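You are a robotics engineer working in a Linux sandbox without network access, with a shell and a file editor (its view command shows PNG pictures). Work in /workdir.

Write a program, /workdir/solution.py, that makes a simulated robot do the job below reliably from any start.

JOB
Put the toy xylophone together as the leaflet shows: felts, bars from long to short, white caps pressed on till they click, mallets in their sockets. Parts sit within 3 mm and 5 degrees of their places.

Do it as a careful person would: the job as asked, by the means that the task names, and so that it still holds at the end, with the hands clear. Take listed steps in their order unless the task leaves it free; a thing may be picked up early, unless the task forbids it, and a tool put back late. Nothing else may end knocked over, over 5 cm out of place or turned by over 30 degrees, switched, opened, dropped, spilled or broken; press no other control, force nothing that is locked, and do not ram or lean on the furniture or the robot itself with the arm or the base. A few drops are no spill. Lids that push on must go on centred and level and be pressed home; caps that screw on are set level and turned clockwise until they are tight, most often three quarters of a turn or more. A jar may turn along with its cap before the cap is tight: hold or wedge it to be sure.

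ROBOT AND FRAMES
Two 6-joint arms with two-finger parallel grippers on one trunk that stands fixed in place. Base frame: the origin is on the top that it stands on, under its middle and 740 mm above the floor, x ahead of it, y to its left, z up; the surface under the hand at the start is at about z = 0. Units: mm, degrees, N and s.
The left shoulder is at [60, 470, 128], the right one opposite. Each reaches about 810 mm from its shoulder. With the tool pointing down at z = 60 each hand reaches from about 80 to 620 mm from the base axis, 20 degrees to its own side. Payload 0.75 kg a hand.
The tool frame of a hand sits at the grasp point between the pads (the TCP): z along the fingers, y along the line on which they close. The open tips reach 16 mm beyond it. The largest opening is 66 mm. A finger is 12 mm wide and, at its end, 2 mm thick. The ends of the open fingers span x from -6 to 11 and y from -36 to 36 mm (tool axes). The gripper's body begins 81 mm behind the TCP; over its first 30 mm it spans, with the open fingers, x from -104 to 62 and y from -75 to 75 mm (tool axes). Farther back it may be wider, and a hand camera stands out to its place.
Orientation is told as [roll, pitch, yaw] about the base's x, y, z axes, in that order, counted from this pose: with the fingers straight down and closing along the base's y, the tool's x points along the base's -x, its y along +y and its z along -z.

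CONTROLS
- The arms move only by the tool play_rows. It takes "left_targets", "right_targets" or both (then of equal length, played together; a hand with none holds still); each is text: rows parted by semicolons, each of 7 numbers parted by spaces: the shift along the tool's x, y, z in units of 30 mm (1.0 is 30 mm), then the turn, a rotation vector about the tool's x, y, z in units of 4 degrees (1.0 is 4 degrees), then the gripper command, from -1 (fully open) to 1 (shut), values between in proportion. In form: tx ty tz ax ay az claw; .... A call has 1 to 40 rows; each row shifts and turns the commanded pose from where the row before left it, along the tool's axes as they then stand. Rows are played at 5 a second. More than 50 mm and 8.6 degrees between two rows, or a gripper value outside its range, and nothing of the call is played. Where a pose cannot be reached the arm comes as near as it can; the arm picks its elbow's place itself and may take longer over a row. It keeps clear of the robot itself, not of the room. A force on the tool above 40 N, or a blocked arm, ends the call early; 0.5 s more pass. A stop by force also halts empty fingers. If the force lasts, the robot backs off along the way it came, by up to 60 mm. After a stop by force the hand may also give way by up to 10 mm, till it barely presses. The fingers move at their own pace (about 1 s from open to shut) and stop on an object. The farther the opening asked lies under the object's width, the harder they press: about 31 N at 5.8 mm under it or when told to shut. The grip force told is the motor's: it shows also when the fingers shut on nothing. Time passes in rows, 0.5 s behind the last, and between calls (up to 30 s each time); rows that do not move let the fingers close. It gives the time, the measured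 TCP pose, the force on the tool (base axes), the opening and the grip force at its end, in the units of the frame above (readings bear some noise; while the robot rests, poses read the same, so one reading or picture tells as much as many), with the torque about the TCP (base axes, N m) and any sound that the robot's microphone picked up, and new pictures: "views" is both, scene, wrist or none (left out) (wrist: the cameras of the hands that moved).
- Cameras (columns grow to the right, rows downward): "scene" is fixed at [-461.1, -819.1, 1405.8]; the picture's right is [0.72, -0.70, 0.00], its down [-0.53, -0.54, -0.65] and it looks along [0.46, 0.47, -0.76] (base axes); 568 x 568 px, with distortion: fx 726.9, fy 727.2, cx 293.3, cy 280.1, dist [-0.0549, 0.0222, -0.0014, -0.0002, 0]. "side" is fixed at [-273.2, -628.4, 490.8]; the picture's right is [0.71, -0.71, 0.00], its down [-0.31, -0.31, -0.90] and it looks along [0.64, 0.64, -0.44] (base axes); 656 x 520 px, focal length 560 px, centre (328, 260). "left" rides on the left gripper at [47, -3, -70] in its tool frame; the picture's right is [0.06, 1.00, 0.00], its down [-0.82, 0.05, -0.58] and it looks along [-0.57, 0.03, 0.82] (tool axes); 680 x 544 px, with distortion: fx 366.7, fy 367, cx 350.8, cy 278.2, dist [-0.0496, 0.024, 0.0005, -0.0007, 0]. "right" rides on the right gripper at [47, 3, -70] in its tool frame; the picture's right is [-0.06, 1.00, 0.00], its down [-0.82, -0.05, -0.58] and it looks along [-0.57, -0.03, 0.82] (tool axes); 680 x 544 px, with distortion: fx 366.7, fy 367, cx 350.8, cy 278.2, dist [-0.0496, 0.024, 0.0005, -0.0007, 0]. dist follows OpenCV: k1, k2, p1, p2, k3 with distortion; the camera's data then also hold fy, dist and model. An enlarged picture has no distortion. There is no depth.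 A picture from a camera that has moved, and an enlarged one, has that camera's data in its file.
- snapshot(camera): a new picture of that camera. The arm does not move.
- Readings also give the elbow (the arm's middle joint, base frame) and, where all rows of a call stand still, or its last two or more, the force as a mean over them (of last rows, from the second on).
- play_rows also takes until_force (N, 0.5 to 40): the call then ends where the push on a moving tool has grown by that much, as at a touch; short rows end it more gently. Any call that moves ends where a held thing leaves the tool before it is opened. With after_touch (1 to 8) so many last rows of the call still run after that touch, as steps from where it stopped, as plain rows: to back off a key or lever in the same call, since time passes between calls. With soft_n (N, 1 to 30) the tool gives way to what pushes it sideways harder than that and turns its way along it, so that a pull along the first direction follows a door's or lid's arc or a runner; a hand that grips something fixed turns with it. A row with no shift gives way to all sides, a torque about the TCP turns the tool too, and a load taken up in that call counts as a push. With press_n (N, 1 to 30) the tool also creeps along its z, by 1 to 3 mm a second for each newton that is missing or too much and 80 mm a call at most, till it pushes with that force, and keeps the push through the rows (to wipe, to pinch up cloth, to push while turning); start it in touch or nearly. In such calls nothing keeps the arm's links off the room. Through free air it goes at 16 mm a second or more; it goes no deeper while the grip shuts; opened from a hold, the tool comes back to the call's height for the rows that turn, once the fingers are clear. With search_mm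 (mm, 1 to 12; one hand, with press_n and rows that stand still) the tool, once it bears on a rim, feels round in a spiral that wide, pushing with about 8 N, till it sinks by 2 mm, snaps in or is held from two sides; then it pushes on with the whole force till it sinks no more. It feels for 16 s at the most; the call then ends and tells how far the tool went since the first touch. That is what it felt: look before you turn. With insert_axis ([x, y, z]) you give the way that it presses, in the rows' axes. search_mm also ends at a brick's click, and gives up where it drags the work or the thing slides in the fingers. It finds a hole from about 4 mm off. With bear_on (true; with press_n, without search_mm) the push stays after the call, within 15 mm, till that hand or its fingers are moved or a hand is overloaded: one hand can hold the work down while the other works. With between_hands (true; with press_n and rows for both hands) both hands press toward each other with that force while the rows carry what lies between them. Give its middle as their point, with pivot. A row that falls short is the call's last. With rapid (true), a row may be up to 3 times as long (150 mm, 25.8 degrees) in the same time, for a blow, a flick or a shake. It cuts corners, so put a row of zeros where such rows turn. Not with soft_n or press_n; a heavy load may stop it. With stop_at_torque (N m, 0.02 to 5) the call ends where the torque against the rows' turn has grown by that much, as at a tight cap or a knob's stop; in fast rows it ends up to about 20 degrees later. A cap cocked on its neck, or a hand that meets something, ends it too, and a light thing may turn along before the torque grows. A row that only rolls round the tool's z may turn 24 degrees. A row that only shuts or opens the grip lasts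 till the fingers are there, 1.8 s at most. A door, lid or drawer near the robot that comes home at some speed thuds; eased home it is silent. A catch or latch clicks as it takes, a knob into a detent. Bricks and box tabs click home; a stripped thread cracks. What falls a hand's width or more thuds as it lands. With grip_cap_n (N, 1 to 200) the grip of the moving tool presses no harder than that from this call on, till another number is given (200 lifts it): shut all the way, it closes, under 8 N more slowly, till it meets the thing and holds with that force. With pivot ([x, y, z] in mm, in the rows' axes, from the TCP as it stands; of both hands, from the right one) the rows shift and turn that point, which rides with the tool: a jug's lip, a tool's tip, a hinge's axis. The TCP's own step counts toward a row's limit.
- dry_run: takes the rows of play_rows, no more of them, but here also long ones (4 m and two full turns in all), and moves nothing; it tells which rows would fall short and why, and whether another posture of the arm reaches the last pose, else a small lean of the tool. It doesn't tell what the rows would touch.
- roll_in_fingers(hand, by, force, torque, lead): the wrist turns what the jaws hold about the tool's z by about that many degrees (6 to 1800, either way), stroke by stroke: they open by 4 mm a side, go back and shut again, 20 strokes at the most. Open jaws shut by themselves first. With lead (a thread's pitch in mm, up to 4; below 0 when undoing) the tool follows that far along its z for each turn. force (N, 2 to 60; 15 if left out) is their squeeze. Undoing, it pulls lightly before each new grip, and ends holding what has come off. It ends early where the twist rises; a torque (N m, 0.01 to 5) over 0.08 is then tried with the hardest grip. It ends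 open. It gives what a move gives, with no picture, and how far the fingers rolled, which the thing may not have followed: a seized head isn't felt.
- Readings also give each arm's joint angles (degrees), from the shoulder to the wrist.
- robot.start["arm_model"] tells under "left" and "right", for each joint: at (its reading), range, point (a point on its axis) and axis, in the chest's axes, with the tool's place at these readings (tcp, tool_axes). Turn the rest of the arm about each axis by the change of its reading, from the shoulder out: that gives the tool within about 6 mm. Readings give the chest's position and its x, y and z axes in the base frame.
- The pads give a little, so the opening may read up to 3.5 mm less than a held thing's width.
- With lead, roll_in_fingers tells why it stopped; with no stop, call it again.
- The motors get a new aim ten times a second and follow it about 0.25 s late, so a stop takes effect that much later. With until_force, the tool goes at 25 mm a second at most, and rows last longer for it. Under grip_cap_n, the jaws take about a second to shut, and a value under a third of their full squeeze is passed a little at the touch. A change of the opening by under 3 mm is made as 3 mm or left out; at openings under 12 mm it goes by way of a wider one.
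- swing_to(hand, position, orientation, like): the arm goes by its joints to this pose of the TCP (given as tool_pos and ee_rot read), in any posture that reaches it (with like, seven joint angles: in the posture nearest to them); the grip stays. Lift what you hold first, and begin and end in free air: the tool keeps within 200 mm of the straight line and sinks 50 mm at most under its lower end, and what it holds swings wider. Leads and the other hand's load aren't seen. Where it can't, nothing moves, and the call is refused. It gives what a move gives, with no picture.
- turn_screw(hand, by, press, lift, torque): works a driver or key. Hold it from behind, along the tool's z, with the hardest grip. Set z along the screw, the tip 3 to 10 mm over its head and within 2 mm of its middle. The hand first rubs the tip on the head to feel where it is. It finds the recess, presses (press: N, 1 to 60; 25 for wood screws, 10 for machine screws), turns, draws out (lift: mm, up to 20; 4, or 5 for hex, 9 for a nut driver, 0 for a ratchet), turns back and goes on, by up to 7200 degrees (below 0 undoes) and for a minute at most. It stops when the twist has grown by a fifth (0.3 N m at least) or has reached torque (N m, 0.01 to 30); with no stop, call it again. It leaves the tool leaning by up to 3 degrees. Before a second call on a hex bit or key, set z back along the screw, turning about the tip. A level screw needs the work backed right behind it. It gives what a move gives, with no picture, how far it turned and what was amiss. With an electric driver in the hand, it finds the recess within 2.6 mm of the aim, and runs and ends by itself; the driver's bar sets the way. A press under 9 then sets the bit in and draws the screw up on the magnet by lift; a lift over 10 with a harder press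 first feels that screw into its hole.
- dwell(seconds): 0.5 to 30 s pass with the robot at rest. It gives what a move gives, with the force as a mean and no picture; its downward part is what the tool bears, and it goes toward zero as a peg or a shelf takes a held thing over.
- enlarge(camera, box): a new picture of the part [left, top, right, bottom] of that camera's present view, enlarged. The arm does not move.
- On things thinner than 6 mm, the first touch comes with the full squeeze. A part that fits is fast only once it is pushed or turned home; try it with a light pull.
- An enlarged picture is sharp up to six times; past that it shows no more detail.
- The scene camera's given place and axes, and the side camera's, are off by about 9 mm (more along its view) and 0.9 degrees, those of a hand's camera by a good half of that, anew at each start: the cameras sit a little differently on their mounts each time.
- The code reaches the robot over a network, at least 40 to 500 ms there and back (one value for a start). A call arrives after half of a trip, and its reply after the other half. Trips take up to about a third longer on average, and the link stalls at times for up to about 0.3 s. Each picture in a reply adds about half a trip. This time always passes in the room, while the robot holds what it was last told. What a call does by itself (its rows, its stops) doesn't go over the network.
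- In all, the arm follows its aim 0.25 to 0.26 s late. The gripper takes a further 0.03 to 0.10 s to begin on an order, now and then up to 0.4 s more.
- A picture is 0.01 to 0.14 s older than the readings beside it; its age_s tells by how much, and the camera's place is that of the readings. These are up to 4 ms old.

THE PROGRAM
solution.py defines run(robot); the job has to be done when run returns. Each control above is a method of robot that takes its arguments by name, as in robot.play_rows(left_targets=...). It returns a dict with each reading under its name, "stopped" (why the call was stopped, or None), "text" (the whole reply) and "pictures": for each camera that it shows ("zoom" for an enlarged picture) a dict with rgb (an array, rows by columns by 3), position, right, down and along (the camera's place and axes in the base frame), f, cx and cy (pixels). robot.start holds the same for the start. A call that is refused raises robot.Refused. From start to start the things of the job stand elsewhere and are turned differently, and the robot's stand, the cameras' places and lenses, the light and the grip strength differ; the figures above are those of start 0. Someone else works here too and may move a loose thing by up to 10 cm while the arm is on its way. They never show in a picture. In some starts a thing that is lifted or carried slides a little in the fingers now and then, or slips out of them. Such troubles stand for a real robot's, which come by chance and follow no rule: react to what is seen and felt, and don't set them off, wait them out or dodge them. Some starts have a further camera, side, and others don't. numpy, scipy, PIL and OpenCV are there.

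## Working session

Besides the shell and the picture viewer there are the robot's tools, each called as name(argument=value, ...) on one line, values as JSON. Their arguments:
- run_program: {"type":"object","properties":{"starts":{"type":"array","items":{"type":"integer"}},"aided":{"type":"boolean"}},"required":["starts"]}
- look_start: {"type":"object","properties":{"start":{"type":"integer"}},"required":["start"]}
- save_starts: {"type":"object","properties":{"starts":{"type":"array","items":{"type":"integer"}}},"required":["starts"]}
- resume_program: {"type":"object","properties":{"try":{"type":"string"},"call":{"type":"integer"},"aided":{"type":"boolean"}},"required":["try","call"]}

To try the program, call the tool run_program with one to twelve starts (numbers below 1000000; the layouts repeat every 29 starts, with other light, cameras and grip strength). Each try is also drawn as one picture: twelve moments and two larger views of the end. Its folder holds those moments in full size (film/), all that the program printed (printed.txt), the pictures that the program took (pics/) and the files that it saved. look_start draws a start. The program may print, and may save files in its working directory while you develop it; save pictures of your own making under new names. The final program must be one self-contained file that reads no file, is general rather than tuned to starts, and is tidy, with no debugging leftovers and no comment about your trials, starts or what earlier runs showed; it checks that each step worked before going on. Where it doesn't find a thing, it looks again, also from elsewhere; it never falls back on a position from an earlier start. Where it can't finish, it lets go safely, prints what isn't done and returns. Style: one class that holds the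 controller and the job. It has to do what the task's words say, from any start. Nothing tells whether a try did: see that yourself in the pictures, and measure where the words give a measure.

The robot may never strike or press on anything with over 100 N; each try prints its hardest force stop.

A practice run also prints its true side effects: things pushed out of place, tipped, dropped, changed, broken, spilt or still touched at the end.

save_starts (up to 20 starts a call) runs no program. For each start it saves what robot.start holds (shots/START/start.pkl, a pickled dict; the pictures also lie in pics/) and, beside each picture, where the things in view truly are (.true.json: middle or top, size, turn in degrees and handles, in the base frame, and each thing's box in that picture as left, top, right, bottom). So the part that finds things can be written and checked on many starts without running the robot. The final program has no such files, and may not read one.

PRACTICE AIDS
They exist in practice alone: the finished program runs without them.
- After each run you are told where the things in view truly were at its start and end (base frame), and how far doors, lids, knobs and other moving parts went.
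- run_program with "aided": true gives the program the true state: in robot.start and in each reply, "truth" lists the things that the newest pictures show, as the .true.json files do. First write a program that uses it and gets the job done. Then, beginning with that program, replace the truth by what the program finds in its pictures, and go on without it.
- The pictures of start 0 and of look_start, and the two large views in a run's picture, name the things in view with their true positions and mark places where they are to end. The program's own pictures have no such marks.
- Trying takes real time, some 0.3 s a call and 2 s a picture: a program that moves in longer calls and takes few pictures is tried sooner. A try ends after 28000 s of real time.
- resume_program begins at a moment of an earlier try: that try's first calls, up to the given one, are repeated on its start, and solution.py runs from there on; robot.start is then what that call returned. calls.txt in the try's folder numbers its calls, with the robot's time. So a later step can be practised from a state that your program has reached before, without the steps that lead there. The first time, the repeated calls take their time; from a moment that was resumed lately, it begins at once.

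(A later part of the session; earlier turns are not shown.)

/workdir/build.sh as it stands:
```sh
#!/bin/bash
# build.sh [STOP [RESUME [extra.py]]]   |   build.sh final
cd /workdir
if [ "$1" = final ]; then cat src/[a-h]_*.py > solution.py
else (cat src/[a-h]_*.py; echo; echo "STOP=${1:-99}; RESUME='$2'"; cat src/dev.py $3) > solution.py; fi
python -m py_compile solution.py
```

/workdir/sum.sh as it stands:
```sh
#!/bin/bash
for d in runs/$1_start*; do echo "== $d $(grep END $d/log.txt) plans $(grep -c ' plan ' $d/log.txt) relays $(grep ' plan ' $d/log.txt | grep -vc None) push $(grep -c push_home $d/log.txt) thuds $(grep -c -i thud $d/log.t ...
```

run_program(starts=[107,120,122,123,125,126])

```text
start 107: the program ran to its end; ended at 1313 s after 1132 calls; force stops 0; side effects: none; picture: runs/038_start107/film.png
truly, at the start (base frame, mm): xylophone frame middle [259.0, 24.0, 28.0], turned -90.0 degrees; felt strip middle [370.0, 58.0, 13.0], turned -88.0 degrees; felt strip middle [417.0, 60.0, 13.0], turned -88.0 degrees; red xylophone bar middle [305.0, -284.0, 5.0], turned -80.0 degrees; orange xylophone bar middle [312.0, 410.0, 5.0], turned 86.0 degrees; yellow xylophone bar middle [363.0, -310.0, 5.0], turned -89.0 degrees; green xylophone bar middle [106.0, 198.0, 5.0], turned -88.0 degrees; teal xylophone bar middle [372.0, 236.0, 5.0], turned 178.0 degrees; blue xylophone bar middle [198.0, -368.0, 5.0], turned 131.0 degrees; purple xylophone bar middle [251.0, 331.0, 5.0], turned -84.0 degrees; pink xylophone bar middle [48.0, -193.0, 5.0], turned 125.0 degrees; wooden mallet middle [418.0, -333.0, 15.0], turned 177.0 degrees; wooden mallet middle [462.0, -335.0, 15.0], turned -3.0 degrees; pin cap middle [466.0, 177.0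, 7.0], turned -84.0 degrees; pin cap middle [202.0, 393.0, 7.0], turned -121.0 degrees; pin cap middle [445.0, 420.0, 7.0], turned -20.0 degrees
truly, at the end (base frame, mm): xylophone frame middle [258.0, 25.0, 28.0], turned -90.0 degrees; felt strip middle [218.0, 40.0, 33.0], turned 93.0 degrees; felt strip middle [299.0, 39.0, 33.0], turned -93.0 degrees; red xylophone bar middle [260.0, 172.0, 40.0], turned 180.0 degrees; orange xylophone bar middle [258.0, 134.0, 40.0], turned 179.0 degrees; yellow xylophone bar middle [259.0, 96.0, 40.0], turned 180.0 degrees; green xylophone bar middle [258.0, 58.0, 40.0], turned 179.0 degrees; teal xylophone bar middle [258.0, 21.0, 40.0], turned 0.0 degrees; blue xylophone bar middle [258.0, -17.0, 40.0], turned 0.0 degrees; purple xylophone bar middle [258.0, -56.0, 40.0], turned -180.0 degrees; pink xylophone bar middle [258.0, -94.0, 40.0], turned 180.0 degrees; wooden mallet middle [233.0, -133.0, 89.0], turned 81.0 degrees; wooden mallet middle [281.0, -133.0, 89.0], turned 114.0 degrees; pin cap middle [222.0, -55.0, 53.0], turned -170.0 degrees; pin cap middle [213.0, 135.0, 53.0], turned -176.0 degrees; pin cap middle [211.0, 173.0, 53.0], turned 131.0 degrees
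done 20

start 120: the program ran to its end; ended at 1185 s after 1138 calls; force stops 0; side effects: none; picture: runs/038_start120/film.png
truly, at the start (base frame, mm): xylophone frame middle [346.0, 121.0, 28.0], turned -91.0 degrees; felt strip middle [455.0, 92.0, 13.0], turned -93.0 degrees; felt strip middle [503.0, 89.0, 13.0], turned -93.0 degrees; red xylophone bar middle [116.0, -267.0, 5.0], turned -59.0 degrees; orange xylophone bar middle [238.0, 394.0, 5.0], turned -98.0 degrees; yellow xylophone bar middle [402.0, -182.0, 5.0], turned -92.0 degrees; green xylophone bar middle [52.0, 232.0, 5.0], turned 90.0 degrees; teal xylophone bar middle [402.0, 433.0, 5.0], turned -83.0 degrees; blue xylophone bar middle [105.0, -48.0, 5.0], turned -99.0 degrees; purple xylophone bar middle [170.0, 145.0, 5.0], turned 14.0 degrees; pink xylophone bar middle [298.0, -230.0, 5.0], turned -91.0 degrees; wooden mallet middle [474.0, -207.0, 15.0], turned 165.0 degrees; wooden mallet middle [517.0, -218.0, 15.0], turned -15.0 degrees; pin cap middle [516.0, 342.0, 7.0], turned 90.0 degrees; pin cap middle [110.0, 216.0, 7.0], turned -172.0 degrees; pin cap middle [479.0, 355.0, 7.0], turned -87.0 degrees
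truly, at the end (base frame, mm): xylophone frame middle [346.0, 120.0, 28.0], turned -91.0 degrees; felt strip middle [306.0, 135.0, 33.0], turned 92.0 degrees; felt strip middle [388.0, 133.0, 33.0], turned -94.0 degrees; red xylophone bar middle [350.0, 267.0, 40.0], turned 179.0 degrees; orange xylophone bar middle [349.0, 230.0, 40.0], turned 179.0 degrees; yellow xylophone bar middle [348.0, 192.0, 40.0], turned 179.0 degrees; green xylophone bar middle [347.0, 154.0, 40.0], turned 178.0 degrees; teal xylophone bar middle [346.0, 116.0, 40.0], turned -1.0 degrees; blue xylophone bar middle [345.0, 78.0, 40.0], turned -2.0 degrees; purple xylophone bar middle [344.0, 40.0, 40.0], turned -1.0 degrees; pink xylophone bar middle [344.0, 2.0, 40.0], turned 178.0 degrees; wooden mallet middle [319.0, -38.0, 89.0], turned 77.0 degrees; wooden mallet middle [367.0, -38.0, 89.0], turned 112.0 degrees; pin cap middle [307.0, 116.0, 53.0], turned -169.0 degrees; pin cap middle [309.0, 40.0, 53.0], turned 141.0 degrees; pin cap middle [306.0, 154.0, 53.0], turned -30.0 degrees
done 20

start 122: the program ran to its end; ended at 1157 s after 1160 calls; force stops 0; side effects: none; picture: runs/038_start122/film.png
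truly, at the start (base frame, mm): xylophone frame middle [324.0, 56.0, 28.0], turned -88.0 degrees; felt strip middle [452.0, 45.0, 13.0], turned -86.0 degrees; felt strip middle [500.0, 49.0, 13.0], turned -86.0 degrees; red xylophone bar middle [303.0, -281.0, 5.0], turned -69.0 degrees; orange xylophone bar middle [332.0, 397.0, 5.0], turned -87.0 degrees; yellow xylophone bar middle [402.0, -247.0, 5.0], turned -82.0 degrees; green xylophone bar middle [212.0, 302.0, 5.0], turned -92.0 degrees; teal xylophone bar middle [416.0, 338.0, 5.0], turned -68.0 degrees; blue xylophone bar middle [120.0, -140.0, 5.0], turned 172.0 degrees; purple xylophone bar middle [118.0, 290.0, 5.0], turned -74.0 degrees; pink xylophone bar middle [120.0, 31.0, 5.0], turned 10.0 degrees; wooden mallet middle [464.0, -227.0, 15.0], turned 180.0 degrees; wooden mallet middle [509.0, -227.0, 15.0], turned 0.0 degrees; pin cap middle [638.0, 351.0, 7.0], turned 91.0 degrees; pin cap middle [479.0, 230.0, 7.0], turned -118.0 degrees; pin cap middle [453.0, 439.0, 7.0], turned 56.0 degrees
truly, at the end (base frame, mm): xylophone frame middle [324.0, 55.0, 28.0], turned -88.0 degrees; felt strip middle [284.0, 67.0, 33.0], turned -85.0 degrees; felt strip middle [365.0, 71.0, 33.0], turned -91.0 degrees; red xylophone bar middle [318.0, 202.0, 40.0], turned -178.0 degrees; orange xylophone bar middle [320.0, 164.0, 40.0], turned -178.0 degrees; yellow xylophone bar middle [321.0, 126.0, 40.0], turned 2.0 degrees; green xylophone bar middle [323.0, 88.0, 40.0], turned 2.0 degrees; teal xylophone bar middle [324.0, 51.0, 40.0], turned 2.0 degrees; blue xylophone bar middle [325.0, 13.0, 40.0], turned -177.0 degrees; purple xylophone bar middle [327.0, -26.0, 40.0], turned -178.0 degrees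; pink xylophone bar middle [328.0, -64.0, 40.0], turned -178.0 degrees; wooden mallet middle [306.0, -105.0, 89.0], turned 113.0 degrees; wooden mallet middle [354.0, -102.0, 89.0], turned 146.0 degrees; pin cap middle [281.0, 87.0, 53.0], turned 122.0 degrees; pin cap middle [292.0, -27.0, 53.0], turned -86.0 degrees; pin cap middle [274.0, 162.0, 53.0], turned -64.0 degrees
done 20

start 123: the program ran to its end; ended at 1398 s after 1207 calls; force stops 0; side effects: none; picture: runs/038_start123/film.png
truly, at the start (base frame, mm): xylophone frame middle [342.0, 13.0, 28.0], turned -92.0 degrees; felt strip middle [451.0, 20.0, 13.0], turned -86.0 degrees; felt strip middle [499.0, 23.0, 13.0], turned -86.0 degrees; red xylophone bar middle [273.0, -324.0, 5.0], turned 113.0 degrees; orange xylophone bar middle [360.0, 324.0, 5.0], turned 58.0 degrees; yellow xylophone bar middle [180.0, -314.0, 5.0], turned -91.0 degrees; green xylophone bar middle [199.0, 360.0, 5.0], turned -168.0 degrees; teal xylophone bar middle [605.0, 390.0, 5.0], turned 6.0 degrees; blue xylophone bar middle [173.0, 7.0, 5.0], turned -132.0 degrees; purple xylophone bar middle [181.0, 141.0, 5.0], turned -109.0 degrees; pink xylophone bar middle [412.0, -298.0, 5.0], turned -109.0 degrees; wooden mallet middle [507.0, -265.0, 15.0], turned 176.0 degrees; wooden mallet middle [551.0, -268.0, 15.0], turned -4.0 degrees; pin cap middle [281.0, 462.0, 7.0], turned 112.0 degrees; pin cap middle [450.0, 291.0, 7.0], turned 109.0 degrees; pin cap middle [197.0, 260.0, 7.0], turned -165.0 degrees
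truly, at the end (base frame, mm): xylophone frame middle [341.0, 14.0, 28.0], turned -92.0 degrees; felt strip middle [302.0, 29.0, 33.0], turned -89.0 degrees; felt strip middle [383.0, 26.0, 33.0], turned -95.0 degrees; red xylophone bar middle [347.0, 160.0, 40.0], turned -2.0 degrees; orange xylophone bar middle [345.0, 122.0, 40.0], turned 178.0 degrees; yellow xylophone bar middle [345.0, 84.0, 40.0], turned -2.0 degrees; green xylophone bar middle [343.0, 47.0, 40.0], turned -2.0 degrees; teal xylophone bar middle [341.0, 9.0, 40.0], turned -2.0 degrees; blue xylophone bar middle [340.0, -30.0, 40.0], turned 178.0 degrees; purple xylophone bar middle [339.0, -67.0, 40.0], turned 178.0 degrees; pink xylophone bar middle [338.0, -105.0, 40.0], turned 178.0 degrees; wooden mallet middle [312.0, -144.0, 89.0], turned 81.0 degrees; wooden mallet middle [360.0, -145.0, 89.0], turned 127.0 degrees; pin cap middle [299.0, 124.0, 53.0], turned -56.0 degrees; pin cap middle [302.0, 10.0, 53.0], turned 76.0 degrees; pin cap middle [303.0, -28.0, 53.0], turned -70.0 degrees
done 20

start 125: the program ran to its end; ended at 1236 s after 1206 calls; force stops 0; side effects: none; picture: runs/038_start125/film.png
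truly, at the start (base frame, mm): xylophone frame middle [295.0, -5.0, 28.0], turned -93.0 degrees; felt strip middle [406.0, -10.0, 13.0], turned -90.0 degrees; felt strip middle [454.0, -10.0, 13.0], turned -90.0 degrees; red xylophone bar middle [246.0, -299.0, 5.0], turned -92.0 degrees; orange xylophone bar middle [409.0, 415.0, 5.0], turned -173.0 degrees; yellow xylophone bar middle [155.0, -59.0, 5.0], turned -108.0 degrees; green xylophone bar middle [166.0, 330.0, 5.0], turned -177.0 degrees; teal xylophone bar middle [538.0, 219.0, 5.0], turned 177.0 degrees; blue xylophone bar middle [88.0, -199.0, 5.0], turned 94.0 degrees; purple xylophone bar middle [334.0, 302.0, 5.0], turned 131.0 degrees; pink xylophone bar middle [302.0, -329.0, 5.0], turned -82.0 degrees; wooden mallet middle [414.0, -282.0, 15.0], turned -176.0 degrees; wooden mallet middle [459.0, -278.0, 15.0], turned 4.0 degrees; pin cap middle [457.0, 325.0, 7.0], turned 143.0 degrees; pin cap middle [192.0, 245.0, 7.0], turned 87.0 degrees; pin cap middle [-3.0, 180.0, 7.0], turned 70.0 degrees
truly, at the end (base frame, mm): xylophone frame middle [295.0, -4.0, 28.0], turned -93.0 degrees; felt strip middle [256.0, 12.0, 33.0], turned -90.0 degrees; felt strip middle [338.0, 8.0, 33.0], turned -97.0 degrees; red xylophone bar middle [304.0, 142.0, 40.0], turned -5.0 degrees; orange xylophone bar middle [302.0, 105.0, 40.0], turned 177.0 degrees; yellow xylophone bar middle [300.0, 66.0, 40.0], turned -3.0 degrees; green xylophone bar middle [298.0, 28.0, 40.0], turned -4.0 degrees; teal xylophone bar middle [295.0, -9.0, 40.0], turned -3.0 degrees; blue xylophone bar middle [292.0, -47.0, 40.0], turned -3.0 degrees; purple xylophone bar middle [291.0, -86.0, 40.0], turned 177.0 degrees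; pink xylophone bar middle [288.0, -124.0, 40.0], turned -3.0 degrees; wooden mallet middle [259.0, -160.0, 89.0], turned 75.0 degrees; wooden mallet middle [310.0, -164.0, 89.0], turned 110.0 degrees; pin cap middle [256.0, 69.0, 53.0], turned 5.0 degrees; pin cap middle [256.0, -7.0, 53.0], turned -171.0 degrees; pin cap middle [255.0, -83.0, 53.0], turned 18.0 degrees
done 20

start 126: the program ran to its end; ended at 1429 s after 1181 calls; force stops 0; side effects: none; picture: runs/038_start126/film.png
truly, at the start (base frame, mm): xylophone frame middle [280.0, -12.0, 28.0], turned -90.0 degrees; felt strip middle [406.0, -10.0, 13.0], turned -90.0 degrees; felt strip middle [454.0, -10.0, 13.0], turned -90.0 degrees; red xylophone bar middle [65.0, -268.0, 5.0], turned -94.0 degrees; orange xylophone bar middle [294.0, 289.0, 5.0], turned -90.0 degrees; yellow xylophone bar middle [355.0, -344.0, 5.0], turned -91.0 degrees; green xylophone bar middle [26.0, 266.0, 5.0], turned 18.0 degrees; teal xylophone bar middle [366.0, 306.0, 5.0], turned -72.0 degrees; blue xylophone bar middle [137.0, -179.0, 5.0], turned -79.0 degrees; purple xylophone bar middle [108.0, 62.0, 5.0], turned -128.0 degrees; pink xylophone bar middle [265.0, -354.0, 5.0], turned -124.0 degrees; wooden mallet middle [414.0, -318.0, 15.0], turned -177.0 degrees; wooden mallet middle [458.0, -316.0, 15.0], turned 3.0 degrees; pin cap middle [203.0, 250.0, 7.0], turned 23.0 degrees; pin cap middle [581.0, 417.0, 7.0], turned 6.0 degrees; pin cap middle [383.0, 161.0, 7.0], turned -36.0 degrees
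truly, at the end (base frame, mm): xylophone frame middle [280.0, -12.0, 28.0], turned -90.0 degrees; felt strip middle [239.0, 3.0, 33.0], turned -87.0 degrees; felt strip middle [321.0, 3.0, 33.0], turned -94.0 degrees; red xylophone bar middle [281.0, 135.0, 40.0], turned 0.0 degrees; orange xylophone bar middle [279.0, 97.0, 40.0], turned -180.0 degrees; yellow xylophone bar middle [280.0, 59.0, 40.0], turned 179.0 degrees; green xylophone bar middle [279.0, 22.0, 40.0], turned 0.0 degrees; teal xylophone bar middle [280.0, -17.0, 40.0], turned 0.0 degrees; blue xylophone bar middle [280.0, -56.0, 40.0], turned 180.0 degrees; purple xylophone bar middle [281.0, -93.0, 40.0], turned 180.0 degrees; pink xylophone bar middle [281.0, -132.0, 40.0], turned 180.0 degrees; wooden mallet middle [254.0, -173.0, 89.0], turned 81.0 degrees; wooden mallet middle [304.0, -171.0, 89.0], turned 113.0 degrees; pin cap middle [239.0, 21.0, 53.0], turned 98.0 degrees; pin cap middle [232.0, 135.0, 53.0], turned -128.0 degrees; pin cap middle [245.0, -93.0, 53.0], turned 55.0 degrees
done 20
```

```bash
cd /workdir && ./sum.sh 038
```

```text
== runs/038_start107 END call 1132 done 20 plans 22 relays 2 push 1 thuds 0
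== runs/038_start120 END call 1138 done 20 plans 25 relays 4 push 2 thuds 0
  pick_out felt 2 [39, 40, 41, 42] True (([501.6,  89. ,  11.5]), ([ 0., -0.,  1.]))
== runs/038_start122 END call 1160 done 20 plans 24 relays 2 push 0 thuds 0
TROUBLE cap 1 call 627 pic 83 it is not where it was
  pick_out cap 1 [84, 85, 86, 87] True (([315.4, 524.8,   4.7]), ([0., 0., 1.]))
  pick_out cap 1 [88, 89, 90, 91, 92] True (([314.3, 524.4,   4.6]), ([-0.,  0.,  1.]))
== runs/038_start123 END call 1207 done 20 plans 23 relays 2 push 2 thuds 0
  pick_out felt 2 [42, 43, 44, 45] True (([493.2,  25.3,  12.9]), ([ 0., -0.,  1.]))
== runs/038_start125 END call 1206 done 20 plans 26 relays 3 push 2 thuds 0
TROUBLE red bar call 252 pic 47 stopped: stopped (right hand): the held thing left the tool; the commanded pose is now the measured one
  pick_out red bar [48, 49, 50, 51] True (([ 242.8, -298.9,    4.1]), ([-0.,  0.,  1.]))
== runs/038_start126 END call 1181 done 20 plans 23 relays 1 push 3 thuds 0
```

```bash
cd /workdir && ls runs/038_start125 | grep -v -E '^(p[0-9]|g[0-9]|s[0-9]|t[0-9]|m[0-9])' ; ls runs/038_start125/film | head -20; ls runs/038_start125/pics | tail -3; cat runs/038_start125/printed.txt | head
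```

```text
calls.txt
film
film.png
log.txt
pics
printed.txt
send.pkl
solution.py
sur.pkl
00_0s.png
01_46s.png
02_94s.png
03_133s.png
04_206s.png
05_286s.png
06_439s.png
07_603s.png
08_744s.png
09_869s.png
10_1071s.png
11_1236s.png
984_left.png
998_left.json
998_left.png
done 20
```

View /workdir/runs/038_start125/film.png

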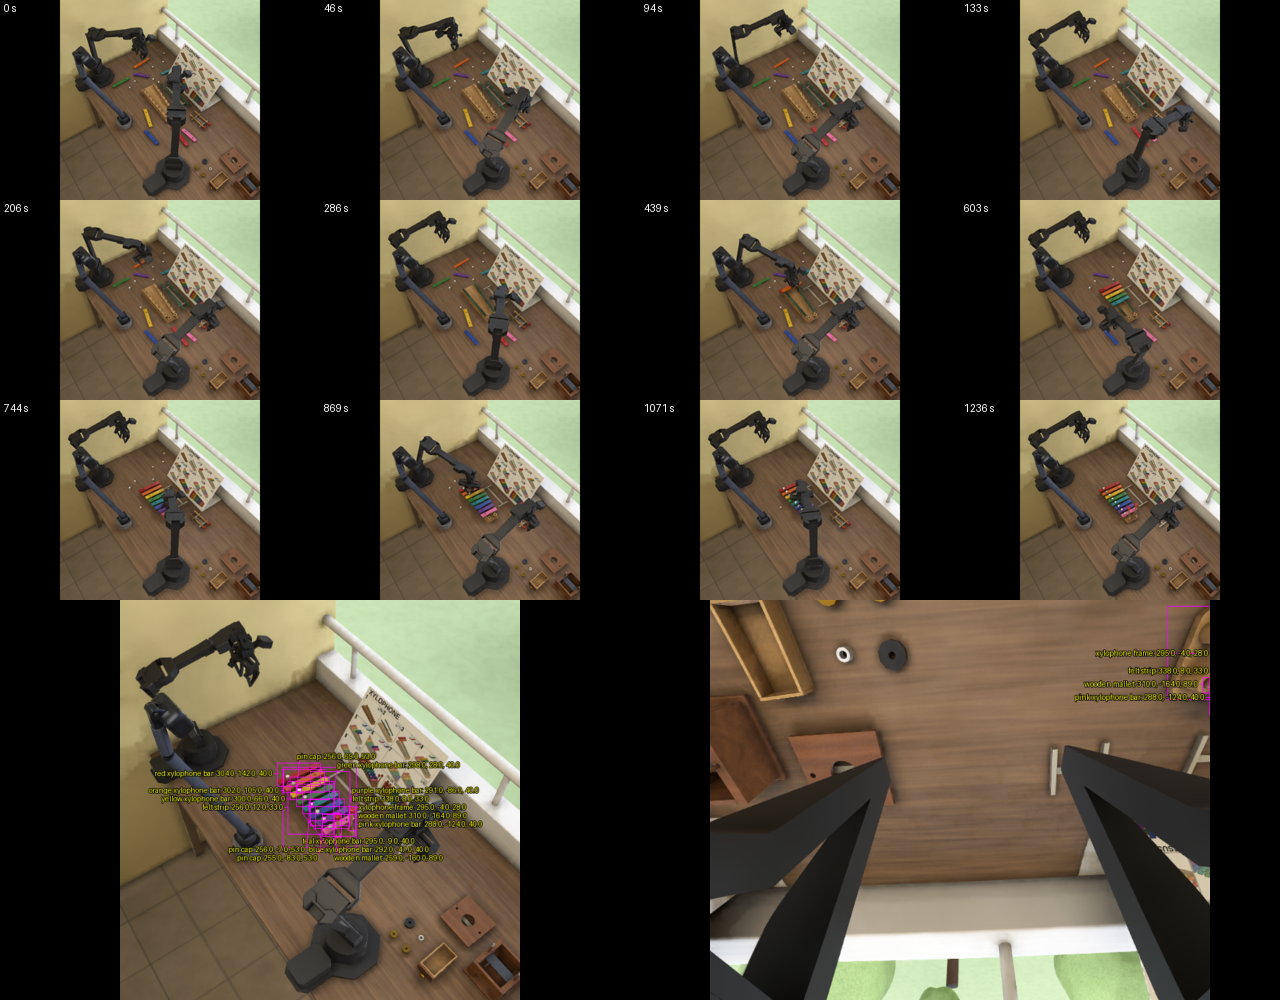

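```bash
cd /workdir && ./build.sh && sed -n '700,703p' runs/038_start125/calls.txt | cut -c1-220; for d in runs/03[678]_*; do echo -n "${d#runs/} $(grep EXTRA $d/log.txt | grep -c -E 'snap|click'); "; done; echo; grep -h EXTRA runs/03[678]_*/log.txt | sed -E 's/EXTRA [0-9]+//; s/[0-9]+\.?[0-9]*/N/g' | cut -c1-150 | sort | uniq -c | sort -rn | head
```

```text
700 746.3 s swing_to
701 747.1 s swing_to
702 747.9 s swing_to
703 749.3 s play_rows
036_start105 8; 036_start85 8; 036_start86 8; 036_start92 8; 036_start95 8; 036_start98 8; 037_start103 8; 037_start107 0; 037_start87 8; 037_start88 8; 037_start90 8; 037_start99 8; 038_start107 8; 038_start120 8; 038_start122 8; 038_start123 8; 038_start125 8; 038_start126 8; 
   1950     {'head pan, tilt': [N, N]}
    120     {'heard': 'snap'}
     16     {'head pan, tilt': [N, N], 'heard': 'snap'}
      1     {'stopped': 'stopped (right hand): the held thing left the tool; the commanded pose is now the measured one', 'stopped (right hand)': 'the held th
```

run_program(starts=[129,130,131,133,135,137])

```text
start 129: the program ran to its end; ended at 1823 s after 1400 calls; force stops 0; side effects: none; picture: runs/039_start129/film.png
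truly, at the start (base frame, mm): xylophone frame middle [313.0, 32.0, 28.0], turned -94.0 degrees; felt strip middle [456.0, 40.0, 13.0], turned -90.0 degrees; felt strip middle [504.0, 40.0, 13.0], turned -90.0 degrees; red xylophone bar middle [308.0, -285.0, 5.0], turned -81.0 degrees; orange xylophone bar middle [337.0, 388.0, 5.0], turned -81.0 degrees; yellow xylophone bar middle [94.0, -215.0, 5.0], turned 52.0 degrees; green xylophone bar middle [218.0, 365.0, 5.0], turned -177.0 degrees; teal xylophone bar middle [571.0, 348.0, 5.0], turned 76.0 degrees; blue xylophone bar middle [224.0, -283.0, 5.0], turned -95.0 degrees; purple xylophone bar middle [149.0, -30.0, 5.0], turned 82.0 degrees; pink xylophone bar middle [391.0, -313.0, 5.0], turned 118.0 degrees; wooden mallet middle [490.0, -272.0, 15.0], turned 162.0 degrees; wooden mallet middle [532.0, -286.0, 15.0], turned -18.0 degrees; pin cap middle [323.0, 498.0, 7.0], turned 122.0 degrees; pin cap middle [435.0, 262.0, 7.0], turned 16.0 degrees; pin cap middle [247.0, 270.0, 7.0], turned 115.0 degrees
truly, at the end (base frame, mm): xylophone frame middle [313.0, 32.0, 28.0], turned -94.0 degrees; felt strip middle [274.0, 48.0, 33.0], turned -91.0 degrees; felt strip middle [356.0, 43.0, 33.0], turned -97.0 degrees; red xylophone bar middle [324.0, 179.0, 40.0], turned -4.0 degrees; orange xylophone bar middle [320.0, 142.0, 40.0], turned 176.0 degrees; yellow xylophone bar middle [318.0, 104.0, 40.0], turned -4.0 degrees; green xylophone bar middle [315.0, 66.0, 40.0], turned -4.0 degrees; teal xylophone bar middle [313.0, 27.0, 40.0], turned 177.0 degrees; blue xylophone bar middle [309.0, -10.0, 40.0], turned -4.0 degrees; purple xylophone bar middle [307.0, -49.0, 40.0], turned -4.0 degrees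; pink xylophone bar middle [304.0, -87.0, 40.0], turned 176.0 degrees; wooden mallet middle [490.0, -272.0, 15.0], turned 162.0 degrees; wooden mallet middle [532.0, -286.0, 15.0], turned -18.0 degrees; pin cap middle [275.0, 182.0, 53.0], turned 125.0 degrees; pin cap middle [435.0, 262.0, 7.0], turned 16.0 degrees; pin cap middle [274.0, 49.0, 42.0], turned -3.0 degrees
done 14

start 130: the program ran to its end; ended at 1189 s after 1176 calls; force stops 0; side effects: none; picture: runs/039_start130/film.png
truly, at the start (base frame, mm): xylophone frame middle [280.0, -12.0, 28.0], turned -90.0 degrees; felt strip middle [412.0, 10.0, 13.0], turned -87.0 degrees; felt strip middle [459.0, 12.0, 13.0], turned -87.0 degrees; red xylophone bar middle [269.0, -355.0, 5.0], turned -93.0 degrees; orange xylophone bar middle [319.0, 287.0, 5.0], turned -82.0 degrees; yellow xylophone bar middle [172.0, -337.0, 5.0], turned -88.0 degrees; green xylophone bar middle [27.0, 328.0, 5.0], turned 22.0 degrees; teal xylophone bar middle [278.0, 452.0, 5.0], turned -15.0 degrees; blue xylophone bar middle [52.0, -146.0, 5.0], turned -12.0 degrees; purple xylophone bar middle [166.0, 24.0, 5.0], turned -98.0 degrees; pink xylophone bar middle [332.0, -409.0, 5.0], turned -72.0 degrees; wooden mallet middle [420.0, -291.0, 15.0], turned -177.0 degrees; wooden mallet middle [465.0, -288.0, 15.0], turned 3.0 degrees; pin cap middle [457.0, 321.0, 7.0], turned -101.0 degrees; pin cap middle [391.0, 381.0, 7.0], turned -75.0 degrees; pin cap middle [257.0, 316.0, 7.0], turned 24.0 degrees
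truly, at the end (base frame, mm): xylophone frame middle [280.0, -12.0, 28.0], turned -90.0 degrees; felt strip middle [240.0, 1.0, 33.0], turned -86.0 degrees; felt strip middle [322.0, 2.0, 33.0], turned -93.0 degrees; red xylophone bar middle [282.0, 135.0, 40.0], turned 180.0 degrees; orange xylophone bar middle [281.0, 97.0, 40.0], turned -180.0 degrees; yellow xylophone bar middle [281.0, 59.0, 40.0], turned -1.0 degrees; green xylophone bar middle [280.0, 22.0, 40.0], turned 0.0 degrees; teal xylophone bar middle [280.0, -17.0, 40.0], turned 180.0 degrees; blue xylophone bar middle [280.0, -55.0, 40.0], turned 180.0 degrees; purple xylophone bar middle [281.0, -93.0, 40.0], turned 179.0 degrees; pink xylophone bar middle [279.0, -132.0, 40.0], turned 0.0 degrees; wooden mallet middle [256.0, -170.0, 89.0], turned 96.0 degrees; wooden mallet middle [304.0, -171.0, 89.0], turned 112.0 degrees; pin cap middle [239.0, 21.0, 53.0], turned -149.0 degrees; pin cap middle [233.0, 135.0, 53.0], turned -53.0 degrees; pin cap middle [241.0, -17.0, 53.0], turned -155.0 degrees
done 20

start 131: the program ran to its end; ended at 1379 s after 1021 calls; force stops 0; side effects: none; picture: runs/039_start131/film.png
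truly, at the start (base frame, mm): xylophone frame middle [342.0, 118.0, 28.0], turned -91.0 degrees; felt strip middle [444.0, 114.0, 13.0], turned -93.0 degrees; felt strip middle [492.0, 112.0, 13.0], turned -93.0 degrees; red xylophone bar middle [263.0, -173.0, 5.0], turned -75.0 degrees; orange xylophone bar middle [451.0, 469.0, 5.0], turned 155.0 degrees; yellow xylophone bar middle [410.0, -153.0, 5.0], turned -86.0 degrees; green xylophone bar middle [230.0, 524.0, 5.0], turned 161.0 degrees; teal xylophone bar middle [506.0, 614.0, 5.0], turned -135.0 degrees; blue xylophone bar middle [145.0, -138.0, 5.0], turned 64.0 degrees; purple xylophone bar middle [183.0, 270.0, 5.0], turned 96.0 degrees; pink xylophone bar middle [357.0, -206.0, 5.0], turned -95.0 degrees; wooden mallet middle [475.0, -192.0, 15.0], turned -168.0 degrees; wooden mallet middle [519.0, -182.0, 15.0], turned 12.0 degrees; pin cap middle [602.0, 568.0, 7.0], turned 111.0 degrees; pin cap middle [455.0, 354.0, 7.0], turned -149.0 degrees; pin cap middle [590.0, 510.0, 7.0], turned -164.0 degrees
truly, at the end (base frame, mm): xylophone frame middle [342.0, 117.0, 28.0], turned -91.0 degrees; felt strip middle [301.0, 131.0, 33.0], turned 93.0 degrees; felt strip middle [383.0, 131.0, 33.0], turned -94.0 degrees; red xylophone bar middle [343.0, 264.0, 40.0], turned 180.0 degrees; orange xylophone bar middle [343.0, 226.0, 40.0], turned 179.0 degrees; yellow xylophone bar middle [343.0, 188.0, 40.0], turned -1.0 degrees; green xylophone bar middle [342.0, 150.0, 40.0], turned 0.0 degrees; teal xylophone bar middle [343.0, 111.0, 40.0], turned -1.0 degrees; blue xylophone bar middle [340.0, 73.0, 40.0], turned 179.0 degrees; purple xylophone bar middle [340.0, 36.0, 40.0], turned -1.0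 degrees; pink xylophone bar middle [340.0, -1.0, 40.0], turned 179.0 degrees; wooden mallet middle [318.0, -44.0, 89.0], turned 95.0 degrees; wooden mallet middle [364.0, -41.0, 89.0], turned 114.0 degrees; pin cap middle [295.0, 265.0, 53.0], turned 45.0 degrees; pin cap middle [304.0, 75.0, 53.0], turned 148.0 degrees; pin cap middle [297.0, 227.0, 53.0], turned -153.0 degrees
done 20

start 133: the program ran to its end; ended at 1077 s after 1101 calls; force stops 0; side effects: none; picture: runs/039_start133/film.png
truly, at the start (base frame, mm): xylophone frame middle [330.0, 38.0, 28.0], turned -90.0 degrees; felt strip middle [455.0, 19.0, 13.0], turned -91.0 degrees; felt strip middle [503.0, 19.0, 13.0], turned -91.0 degrees; red xylophone bar middle [163.0, -256.0, 5.0], turned 169.0 degrees; orange xylophone bar middle [351.0, 259.0, 5.0], turned 7.0 degrees; yellow xylophone bar middle [425.0, -282.0, 5.0], turned -70.0 degrees; green xylophone bar middle [278.0, 464.0, 5.0], turned -122.0 degrees; teal xylophone bar middle [27.0, 152.0, 5.0], turned -47.0 degrees; blue xylophone bar middle [179.0, -23.0, 5.0], turned -9.0 degrees; purple xylophone bar middle [170.0, 270.0, 5.0], turned -82.0 degrees; pink xylophone bar middle [306.0, -239.0, 5.0], turned -118.0 degrees; wooden mallet middle [511.0, -270.0, 15.0], turned -168.0 degrees; wooden mallet middle [555.0, -260.0, 15.0], turned 12.0 degrees; pin cap middle [440.0, 202.0, 7.0], turned 83.0 degrees; pin cap middle [416.0, 455.0, 7.0], turned -88.0 degrees; pin cap middle [416.0, 352.0, 7.0], turned -132.0 degrees
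truly, at the end (base frame, mm): xylophone frame middle [330.0, 38.0, 28.0], turned -90.0 degrees; felt strip middle [290.0, 51.0, 33.0], turned -87.0 degrees; felt strip middle [371.0, 52.0, 33.0], turned -93.0 degrees; red xylophone bar middle [330.0, 184.0, 40.0], turned 0.0 degrees; orange xylophone bar middle [330.0, 147.0, 40.0], turned 180.0 degrees; yellow xylophone bar middle [331.0, 109.0, 40.0], turned 0.0 degrees; green xylophone bar middle [329.0, 71.0, 40.0], turned 179.0 degrees; teal xylophone bar middle [330.0, 33.0, 40.0], turned 0.0 degrees; blue xylophone bar middle [330.0, -4.0, 40.0], turned 180.0 degrees; purple xylophone bar middle [329.0, -43.0, 40.0], turned 180.0 degrees; pink xylophone bar middle [330.0, -81.0, 40.0], turned 180.0 degrees; wooden mallet middle [306.0, -120.0, 89.0], turned 80.0 degrees; wooden mallet middle [356.0, -123.0, 89.0], turned 144.0 degrees; pin cap middle [295.0, -43.0, 53.0], turned 100.0 degrees; pin cap middle [282.0, 185.0, 53.0], turned -14.0 degrees; pin cap middle [288.0, 71.0, 53.0], turned 33.0 degrees
done 20

start 135: the program ran to its end; ended at 1343 s after 1096 calls; force stops 0; side effects: none; picture: runs/039_start135/film.png
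truly, at the start (base frame, mm): xylophone frame middle [263.0, 36.0, 28.0], turned -87.0 degrees; felt strip middle [375.0, 49.0, 13.0], turned -93.0 degrees; felt strip middle [423.0, 46.0, 13.0], turned -93.0 degrees; red xylophone bar middle [244.0, -293.0, 5.0], turned -96.0 degrees; orange xylophone bar middle [78.0, 225.0, 5.0], turned -101.0 degrees; yellow xylophone bar middle [361.0, -269.0, 5.0], turned -83.0 degrees; green xylophone bar middle [543.0, 301.0, 5.0], turned -92.0 degrees; teal xylophone bar middle [373.0, 307.0, 5.0], turned -65.0 degrees; blue xylophone bar middle [80.0, -115.0, 5.0], turned 82.0 degrees; purple xylophone bar middle [285.0, 512.0, 5.0], turned 17.0 degrees; pink xylophone bar middle [303.0, -241.0, 5.0], turned -97.0 degrees; wooden mallet middle [418.0, -241.0, 15.0], turned 180.0 degrees; wooden mallet middle [462.0, -241.0, 15.0], turned 0.0 degrees; pin cap middle [195.0, 362.0, 7.0], turned 160.0 degrees; pin cap middle [439.0, 273.0, 7.0], turned 157.0 degrees; pin cap middle [231.0, 266.0, 7.0], turned -173.0 degrees
truly, at the end (base frame, mm): xylophone frame middle [263.0, 35.0, 28.0], turned -87.0 degrees; felt strip middle [223.0, 48.0, 33.0], turned 96.0 degrees; felt strip middle [303.0, 50.0, 33.0], turned -91.0 degrees; red xylophone bar middle [256.0, 182.0, 40.0], turned 3.0 degrees; orange xylophone bar middle [257.0, 144.0, 40.0], turned 3.0 degrees; yellow xylophone bar middle [260.0, 106.0, 40.0], turned -177.0 degrees; green xylophone bar middle [261.0, 69.0, 40.0], turned 3.0 degrees; teal xylophone bar middle [263.0, 31.0, 40.0], turned 3.0 degrees; blue xylophone bar middle [265.0, -7.0, 40.0], turned 3.0 degrees; purple xylophone bar middle [266.0, -45.0, 40.0], turned -177.0 degrees; pink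 xylophone bar middle [269.0, -83.0, 40.0], turned 3.0 degrees; wooden mallet middle [247.0, -124.0, 89.0], turned 84.0 degrees; wooden mallet middle [292.0, -121.0, 89.0], turned 115.0 degrees; pin cap middle [220.0, 66.0, 53.0], turned 12.0 degrees; pin cap middle [232.0, -47.0, 53.0], turned 133.0 degrees; pin cap middle [236.0, -85.0, 53.0], turned -124.0 degrees
done 20

start 137: the program ran to its end; ended at 1267 s after 1084 calls; force stops 0; side effects: none; picture: runs/039_start137/film.png
truly, at the start (base frame, mm): xylophone frame middle [294.0, 29.0, 28.0], turned -90.0 degrees; felt strip middle [430.0, 61.0, 13.0], turned -93.0 degrees; felt strip middle [478.0, 59.0, 13.0], turned -93.0 degrees; red xylophone bar middle [310.0, -251.0, 5.0], turned -89.0 degrees; orange xylophone bar middle [452.0, 519.0, 5.0], turned 10.0 degrees; yellow xylophone bar middle [86.0, 10.0, 5.0], turned -79.0 degrees; green xylophone bar middle [104.0, 275.0, 5.0], turned -93.0 degrees; teal xylophone bar middle [395.0, 325.0, 5.0], turned -127.0 degrees; blue xylophone bar middle [161.0, -256.0, 5.0], turned 105.0 degrees; purple xylophone bar middle [315.0, 378.0, 5.0], turned -89.0 degrees; pink xylophone bar middle [373.0, -265.0, 5.0], turned -92.0 degrees; wooden mallet middle [473.0, -242.0, 15.0], turned 148.0 degrees; wooden mallet middle [510.0, -265.0, 15.0], turned -32.0 degrees; pin cap middle [485.0, 285.0, 7.0], turned -10.0 degrees; pin cap middle [222.0, 228.0, 7.0], turned 139.0 degrees; pin cap middle [500.0, 359.0, 7.0], turned 160.0 degrees
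truly, at the end (base frame, mm): xylophone frame middle [294.0, 29.0, 28.0], turned -90.0 degrees; felt strip middle [254.0, 44.0, 33.0], turned -87.0 degrees; felt strip middle [336.0, 42.0, 33.0], turned -94.0 degrees; red xylophone bar middle [295.0, 176.0, 40.0], turned 180.0 degrees; orange xylophone bar middle [295.0, 138.0, 40.0], turned 0.0 degrees; yellow xylophone bar middle [295.0, 100.0, 40.0], turned 179.0 degrees; green xylophone bar middle [294.0, 62.0, 40.0], turned 180.0 degrees; teal xylophone bar middle [295.0, 24.0, 40.0], turned 0.0 degrees; blue xylophone bar middle [294.0, -14.0, 40.0], turned 180.0 degrees; purple xylophone bar middle [293.0, -51.0, 40.0], turned 0.0 degrees; pink xylophone bar middle [294.0, -90.0, 40.0], turned 180.0 degrees; wooden mallet middle [269.0, -129.0, 89.0], turned 81.0 degrees; wooden mallet middle [318.0, -130.0, 89.0], turned 112.0 degrees; pin cap middle [253.0, 62.0, 53.0], turned 93.0 degrees; pin cap middle [258.0, -52.0, 53.0], turned 155.0 degrees; pin cap middle [249.0, 138.0, 53.0], turned -135.0 degrees
done 20
```

```bash
cd /workdir && N=$(ls runs | tail -1 | cut -c1-3); ./sum.sh $N
```

```text
== runs/039_start129 END call 1400 done 14 plans 20 relays 3 push 4 thuds 0
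  pick_out felt 2 [42, 43, 44, 45] True (([503.6,  37.4,  11.4]), ([ 0., -0.,  1.]))
TROUBLE cap 5 call 951 pic 111 stopped: stopped (left hand): the held thing left the tool; the commanded pose is now the measured one
  pick_out cap 5 [112, 113, 114, 115] True (([327.7, 239.5,   6.4]), ([-1.,  0.,  0.]))
  pick_out cap 5 [116, 117, 118, 119, 120] False (([327.7, 239.5,   6.4]), ([-1.,  0.,  0.]))
TROUBLE cap 5 call 987 pic 120 neither hand can bring it to its place
  pick_out cap 5 [121, 122, 123, 124] False (([327.7, 239.5,   6.4]), ([-1.,  0.,  0.]))
  pick_out cap 5 [125, 126, 127, 128] False (([327.7, 239.5,   6.4]), ([-1.,  0.,  0.]))
  pick_out cap 5 [129, 130, 131] False (([327.7, 239.5,   6.4]), ([-1.,  0.,  0.]))
== runs/039_start130 END call 1176 done 20 plans 22 relays 1 push 3 thuds 0
== runs/039_start131 END call 1021 done 20 plans 21 relays 1 push 0 thuds 0
  pick_out felt 2 [39, 40, 41, 42] True (([488.5, 115.7,  13.5]), ([ 0., -0.,  1.]))
== runs/039_start133 END call 1101 done 20 plans 23 relays 2 push 0 thuds 0
== runs/039_start135 END call 1096 done 20 plans 23 relays 3 push 0 thuds 0
TROUBLE red bar call 201 pic 44 it is not where it was
  pick_out red bar [45, 46, 47, 48] True (([ 152.4, -260.3,    4.2]), ([-0.,  0.,  1.]))
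== runs/039_start137 END call 1084 done 20 plans 22 relays 2 push 0 thuds 0
```

```bash
cd /workdir && L=runs/039_start129/log.txt; grep -E "^calib" $L | tail -1; sed -n '/PART 10/,/PART 14/p' $L | grep -E "PART|plan|push_home|entry [1-9]|snap|check" | cut -c1-150; sed -n '/PART 14/,/TROUBLE/p' $L | grep -v "head pan" | cut -c1-190; grep -E "pick_out|TROUBLE|Cannot" $L | sed 's/array//g' | tail -n +9 | grep -v False | cut -c1-130
```

```text
calib 19 19 [311.  31.] -94.31 [ 0.9 -0.4  0.6 -2.9 -0.5  0.8  0.5 -0.2 -0.1 -2.3 -0.9 -6.8] [-0.8 -0.3  0.2  1.3  1.7 -3.2  0.2 -0.5 -0.4 -5.  -3.6  7.5]
PART 10 cap 1 call 666 t 787.9 08:15:00
  plan cap 1 left cost 2.1 lean 0 at [324. 496.   7.] stop None
   glide left [272.9 177.   69.2] entry 9 end 0.1 miss [ 0.1 -0.4] ang [-0.14 -0.06 -0.1 ] q [-55.3   8.  109.6   3.7  63.1  53.8]
   glide left [272.9 177.   64.7] entry 12 end 0.4 miss [ 0.4 -0.3] ang [-0.18 -0.28 -0.03] q [-55.3   8.7 110.5   3.9  61.3  53.6]
  check cap 1 True False
  push_home cap 1
   EXTRA 728 {'heard': 'snap'}
   glide left [271.9 184.8  72.9] entry 14 end 1.8 miss [-0.5 -0.1] ang [-0.1   0.04 -0.15] q [ -54.2    5.5  111.     2.7   63.4 -160.6]
PART 11 cap 2 call 732 t 860.9 08:16:46
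  plan cap 2 left cost 2.1 lean 0 at [420. 484.   7.] stop None
   glide left [271.7 139.4  68.1] entry 9 end 0.2 miss [ 0.1 -0.1] ang [ 0.07  0.03 -0.03] q [-58.6  12.9 102.7   3.8  64.8  65.3]
   glide left [271.7 139.4  63.6] entry 12 end 0.1 miss [ 0.3 -0.2] ang [-0.02 -0.16  0.15] q [-58.7  13.7 103.7   3.9  62.9  64.9]
  check cap 2 True False
  push_home cap 2
   EXTRA 796 {'heard': 'snap'}
   glide left [271.8 146.7  72.7] entry 14 end 2.0 miss [-0.   0.2] ang [ 0.06 -0.05 -0.11] q [ -57.7   11.   103.5    3.1   65.8 -161. ]
PART 12 cap 3 call 800 t 935.5 08:18:40
  plan cap 3 left cost 2.1 lean 0 at [504. 388.   7.] stop None
   glide left [273.1 107.3  69.1] entry 9 end 0.1 miss [0.3 0. ] ang [-0.26 -0.13 -0.04] q [ -60.2   16.9   96.6    2.5   65.8 -145.8]
   glide left [273.1 107.3  64.6] entry 12 end -0.1 miss [0.3 0.1] ang [-0.34 -0.16  0.14] q [ -60.2   17.6   97.6    2.5   64.  -146. ]
  check cap 3 True False
  push_home cap 3
   EXTRA 862 {'heard': 'snap'}
   glide left [271.6 108.3  72.9] entry 14 end 1.9 miss [0.3 0.2] ang [ 0.23 -0.02  0.44] q [ -60.6   16.7   94.9    3.2   68.9 -161.2]
PART 13 cap 4 call 866 t 1009.3 08:20:33
  plan cap 4 left cost 2.1 lean 0 at [426. 342.   7.] stop None
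   glide left [269.4  65.6  69.3] entry 9 end 0.2 miss [0.4 0. ] ang [ 0.04 -0.28 -0.02] q [-64.2  23.6  85.9   4.7  70.8  89.6]
   glide left [269.4  65.6  64.8] entry 12 end -0.4 miss [-0.  -0.7] ang [-0.13 -0.4  -0.14] q [-64.3  24.3  87.    4.7  68.8  89.5]
  check cap 4 True False
  push_home cap 4
   EXTRA 928 {'heard': 'snap'}
   glide left [273.4  64.9  73.2] entry 14 end 1.7 miss [0.2 0. ] ang [-0.12 -0.04  0.31] q [-63.1  23.4  84.4   2.9  72.3  -1.1]
PART 14 cap 5 call 932 t 1079.6 08:22:28
PART 14 cap 5 call 932 t 1079.6 08:22:28
  plan cap 5 left cost 2.3 lean 0 at [246. 268.   7.] stop None
   fit 110 part  3 share 0.81 n 75 d [-0. -0.  0.] [-0.1  1.1 -0. ] sd [0.4  0.39 2.96 0.14 0.31 0.94]
   936 play_rows w 25.8 F [4.2, -6.3, -1.4] [245.4 265.  117.6]
   fit 111 part  3 share 0.81 n 109 d [-0.1  0.  -0. ] [-0.2 -0.3 -0.1] sd [0.39 0.37 2.91 0.09 0.33 0.72]
   glide left [245.6 265.5  22.9] entry 0 end -0.4 miss [-0.7  0.8] ang [0.21 0.35 0.09] q [-48.5   0.2 133.    2.7  47.5  41.6]
      z  [23.8 17.8 11.9  7.   4.5  2.1 -0.4]
      lag [-0.3 -0.3 -0.2 -0.4 -0.1 -0.5 -0.9]
      xy [1.3 0.6 0.5 0.6 0.1 0.  1. ]
      Fz [4.6 4.5 4.5 4.7 5.2 4.1 4. ]
   946 play_rows w 12.9 F [2.4, -1.8, 3.5] [245.3 265.8  22. ]
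   EXTRA 951 {'stopped': 'stopped (left hand): the held thing left the tool; the commanded pose is now the measured one', 'stopped (left hand)': 'the held thing left the tool; the commanded 
TROUBLE cap 5 call 951 pic 111 stopped: stopped (left hand): the held thing left the tool; the commanded pose is now the measured one
  pick_out cap 5 [156, 157, 158] True (([ 304.3, -541.4,    7.8]), ([ 0.,  0., -1.]))
TROUBLE cap 5 call 1165 pic 163 neither hand can bring it to its place
  pick_out cap 5 [164, 165, 166, 167] True (([ 302.3, -541.3,    8.3]), ([ 0.,  0., -1.]))
TROUBLE cap 5 call 1206 pic 172 neither hand can bring it to its place
  pick_out cap 5 [177, 178, 179] True (([ 304.9, -541.5,    6.9]), ([-0.,  0., -1.]))
TROUBLE cap 5 call 1261 pic 184 neither hand can bring it to its place
  pick_out cap 5 [185, 186, 187, 188] True (([ 303.3, -541.5,    8.1]), ([-0.,  0., -1.]))
TROUBLE cap 5 call 1303 pic 193 neither hand can bring it to its place
  pick_out cap 5 [194, 195, 196, 197] True (([ 303.8, -541.1,    8.5]), ([ 1.,  0., -0.]))
TROUBLE cap 5 call 1352 pic 204 it is not where it was
  pick_out cap 5 [205, 206, 207, 208] True (([ 303.5, -539.9,    8.6]), ([ 0., -0., -1.]))
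TROUBLE cap 5 call 1395 pic 213 neither hand can bring it to its place
```

```bash
cd /workdir && L=runs/039_start129/log.txt; grep -m1 "recover" $L; sed -n '945,953p' runs/039_start129/calls.txt | cut -c1-60; python vw.py 0.7 4 039_start129:112 039_start129:113 039_start129:114 039_start129:115
```

```text
  recover True 0.0 [276.3  51.2 109.7]
945 1093.5 s swing_to
946 1095.2 s play_rows
947 1096.4 s swing_to
948 1097.4 s swing_to
949 1099.2 s swing_to
950 1100.7 s swing_to
951 1102.8 s swing_to
952 1104.5 s play_rows
953 1105.5 s swing_to
```

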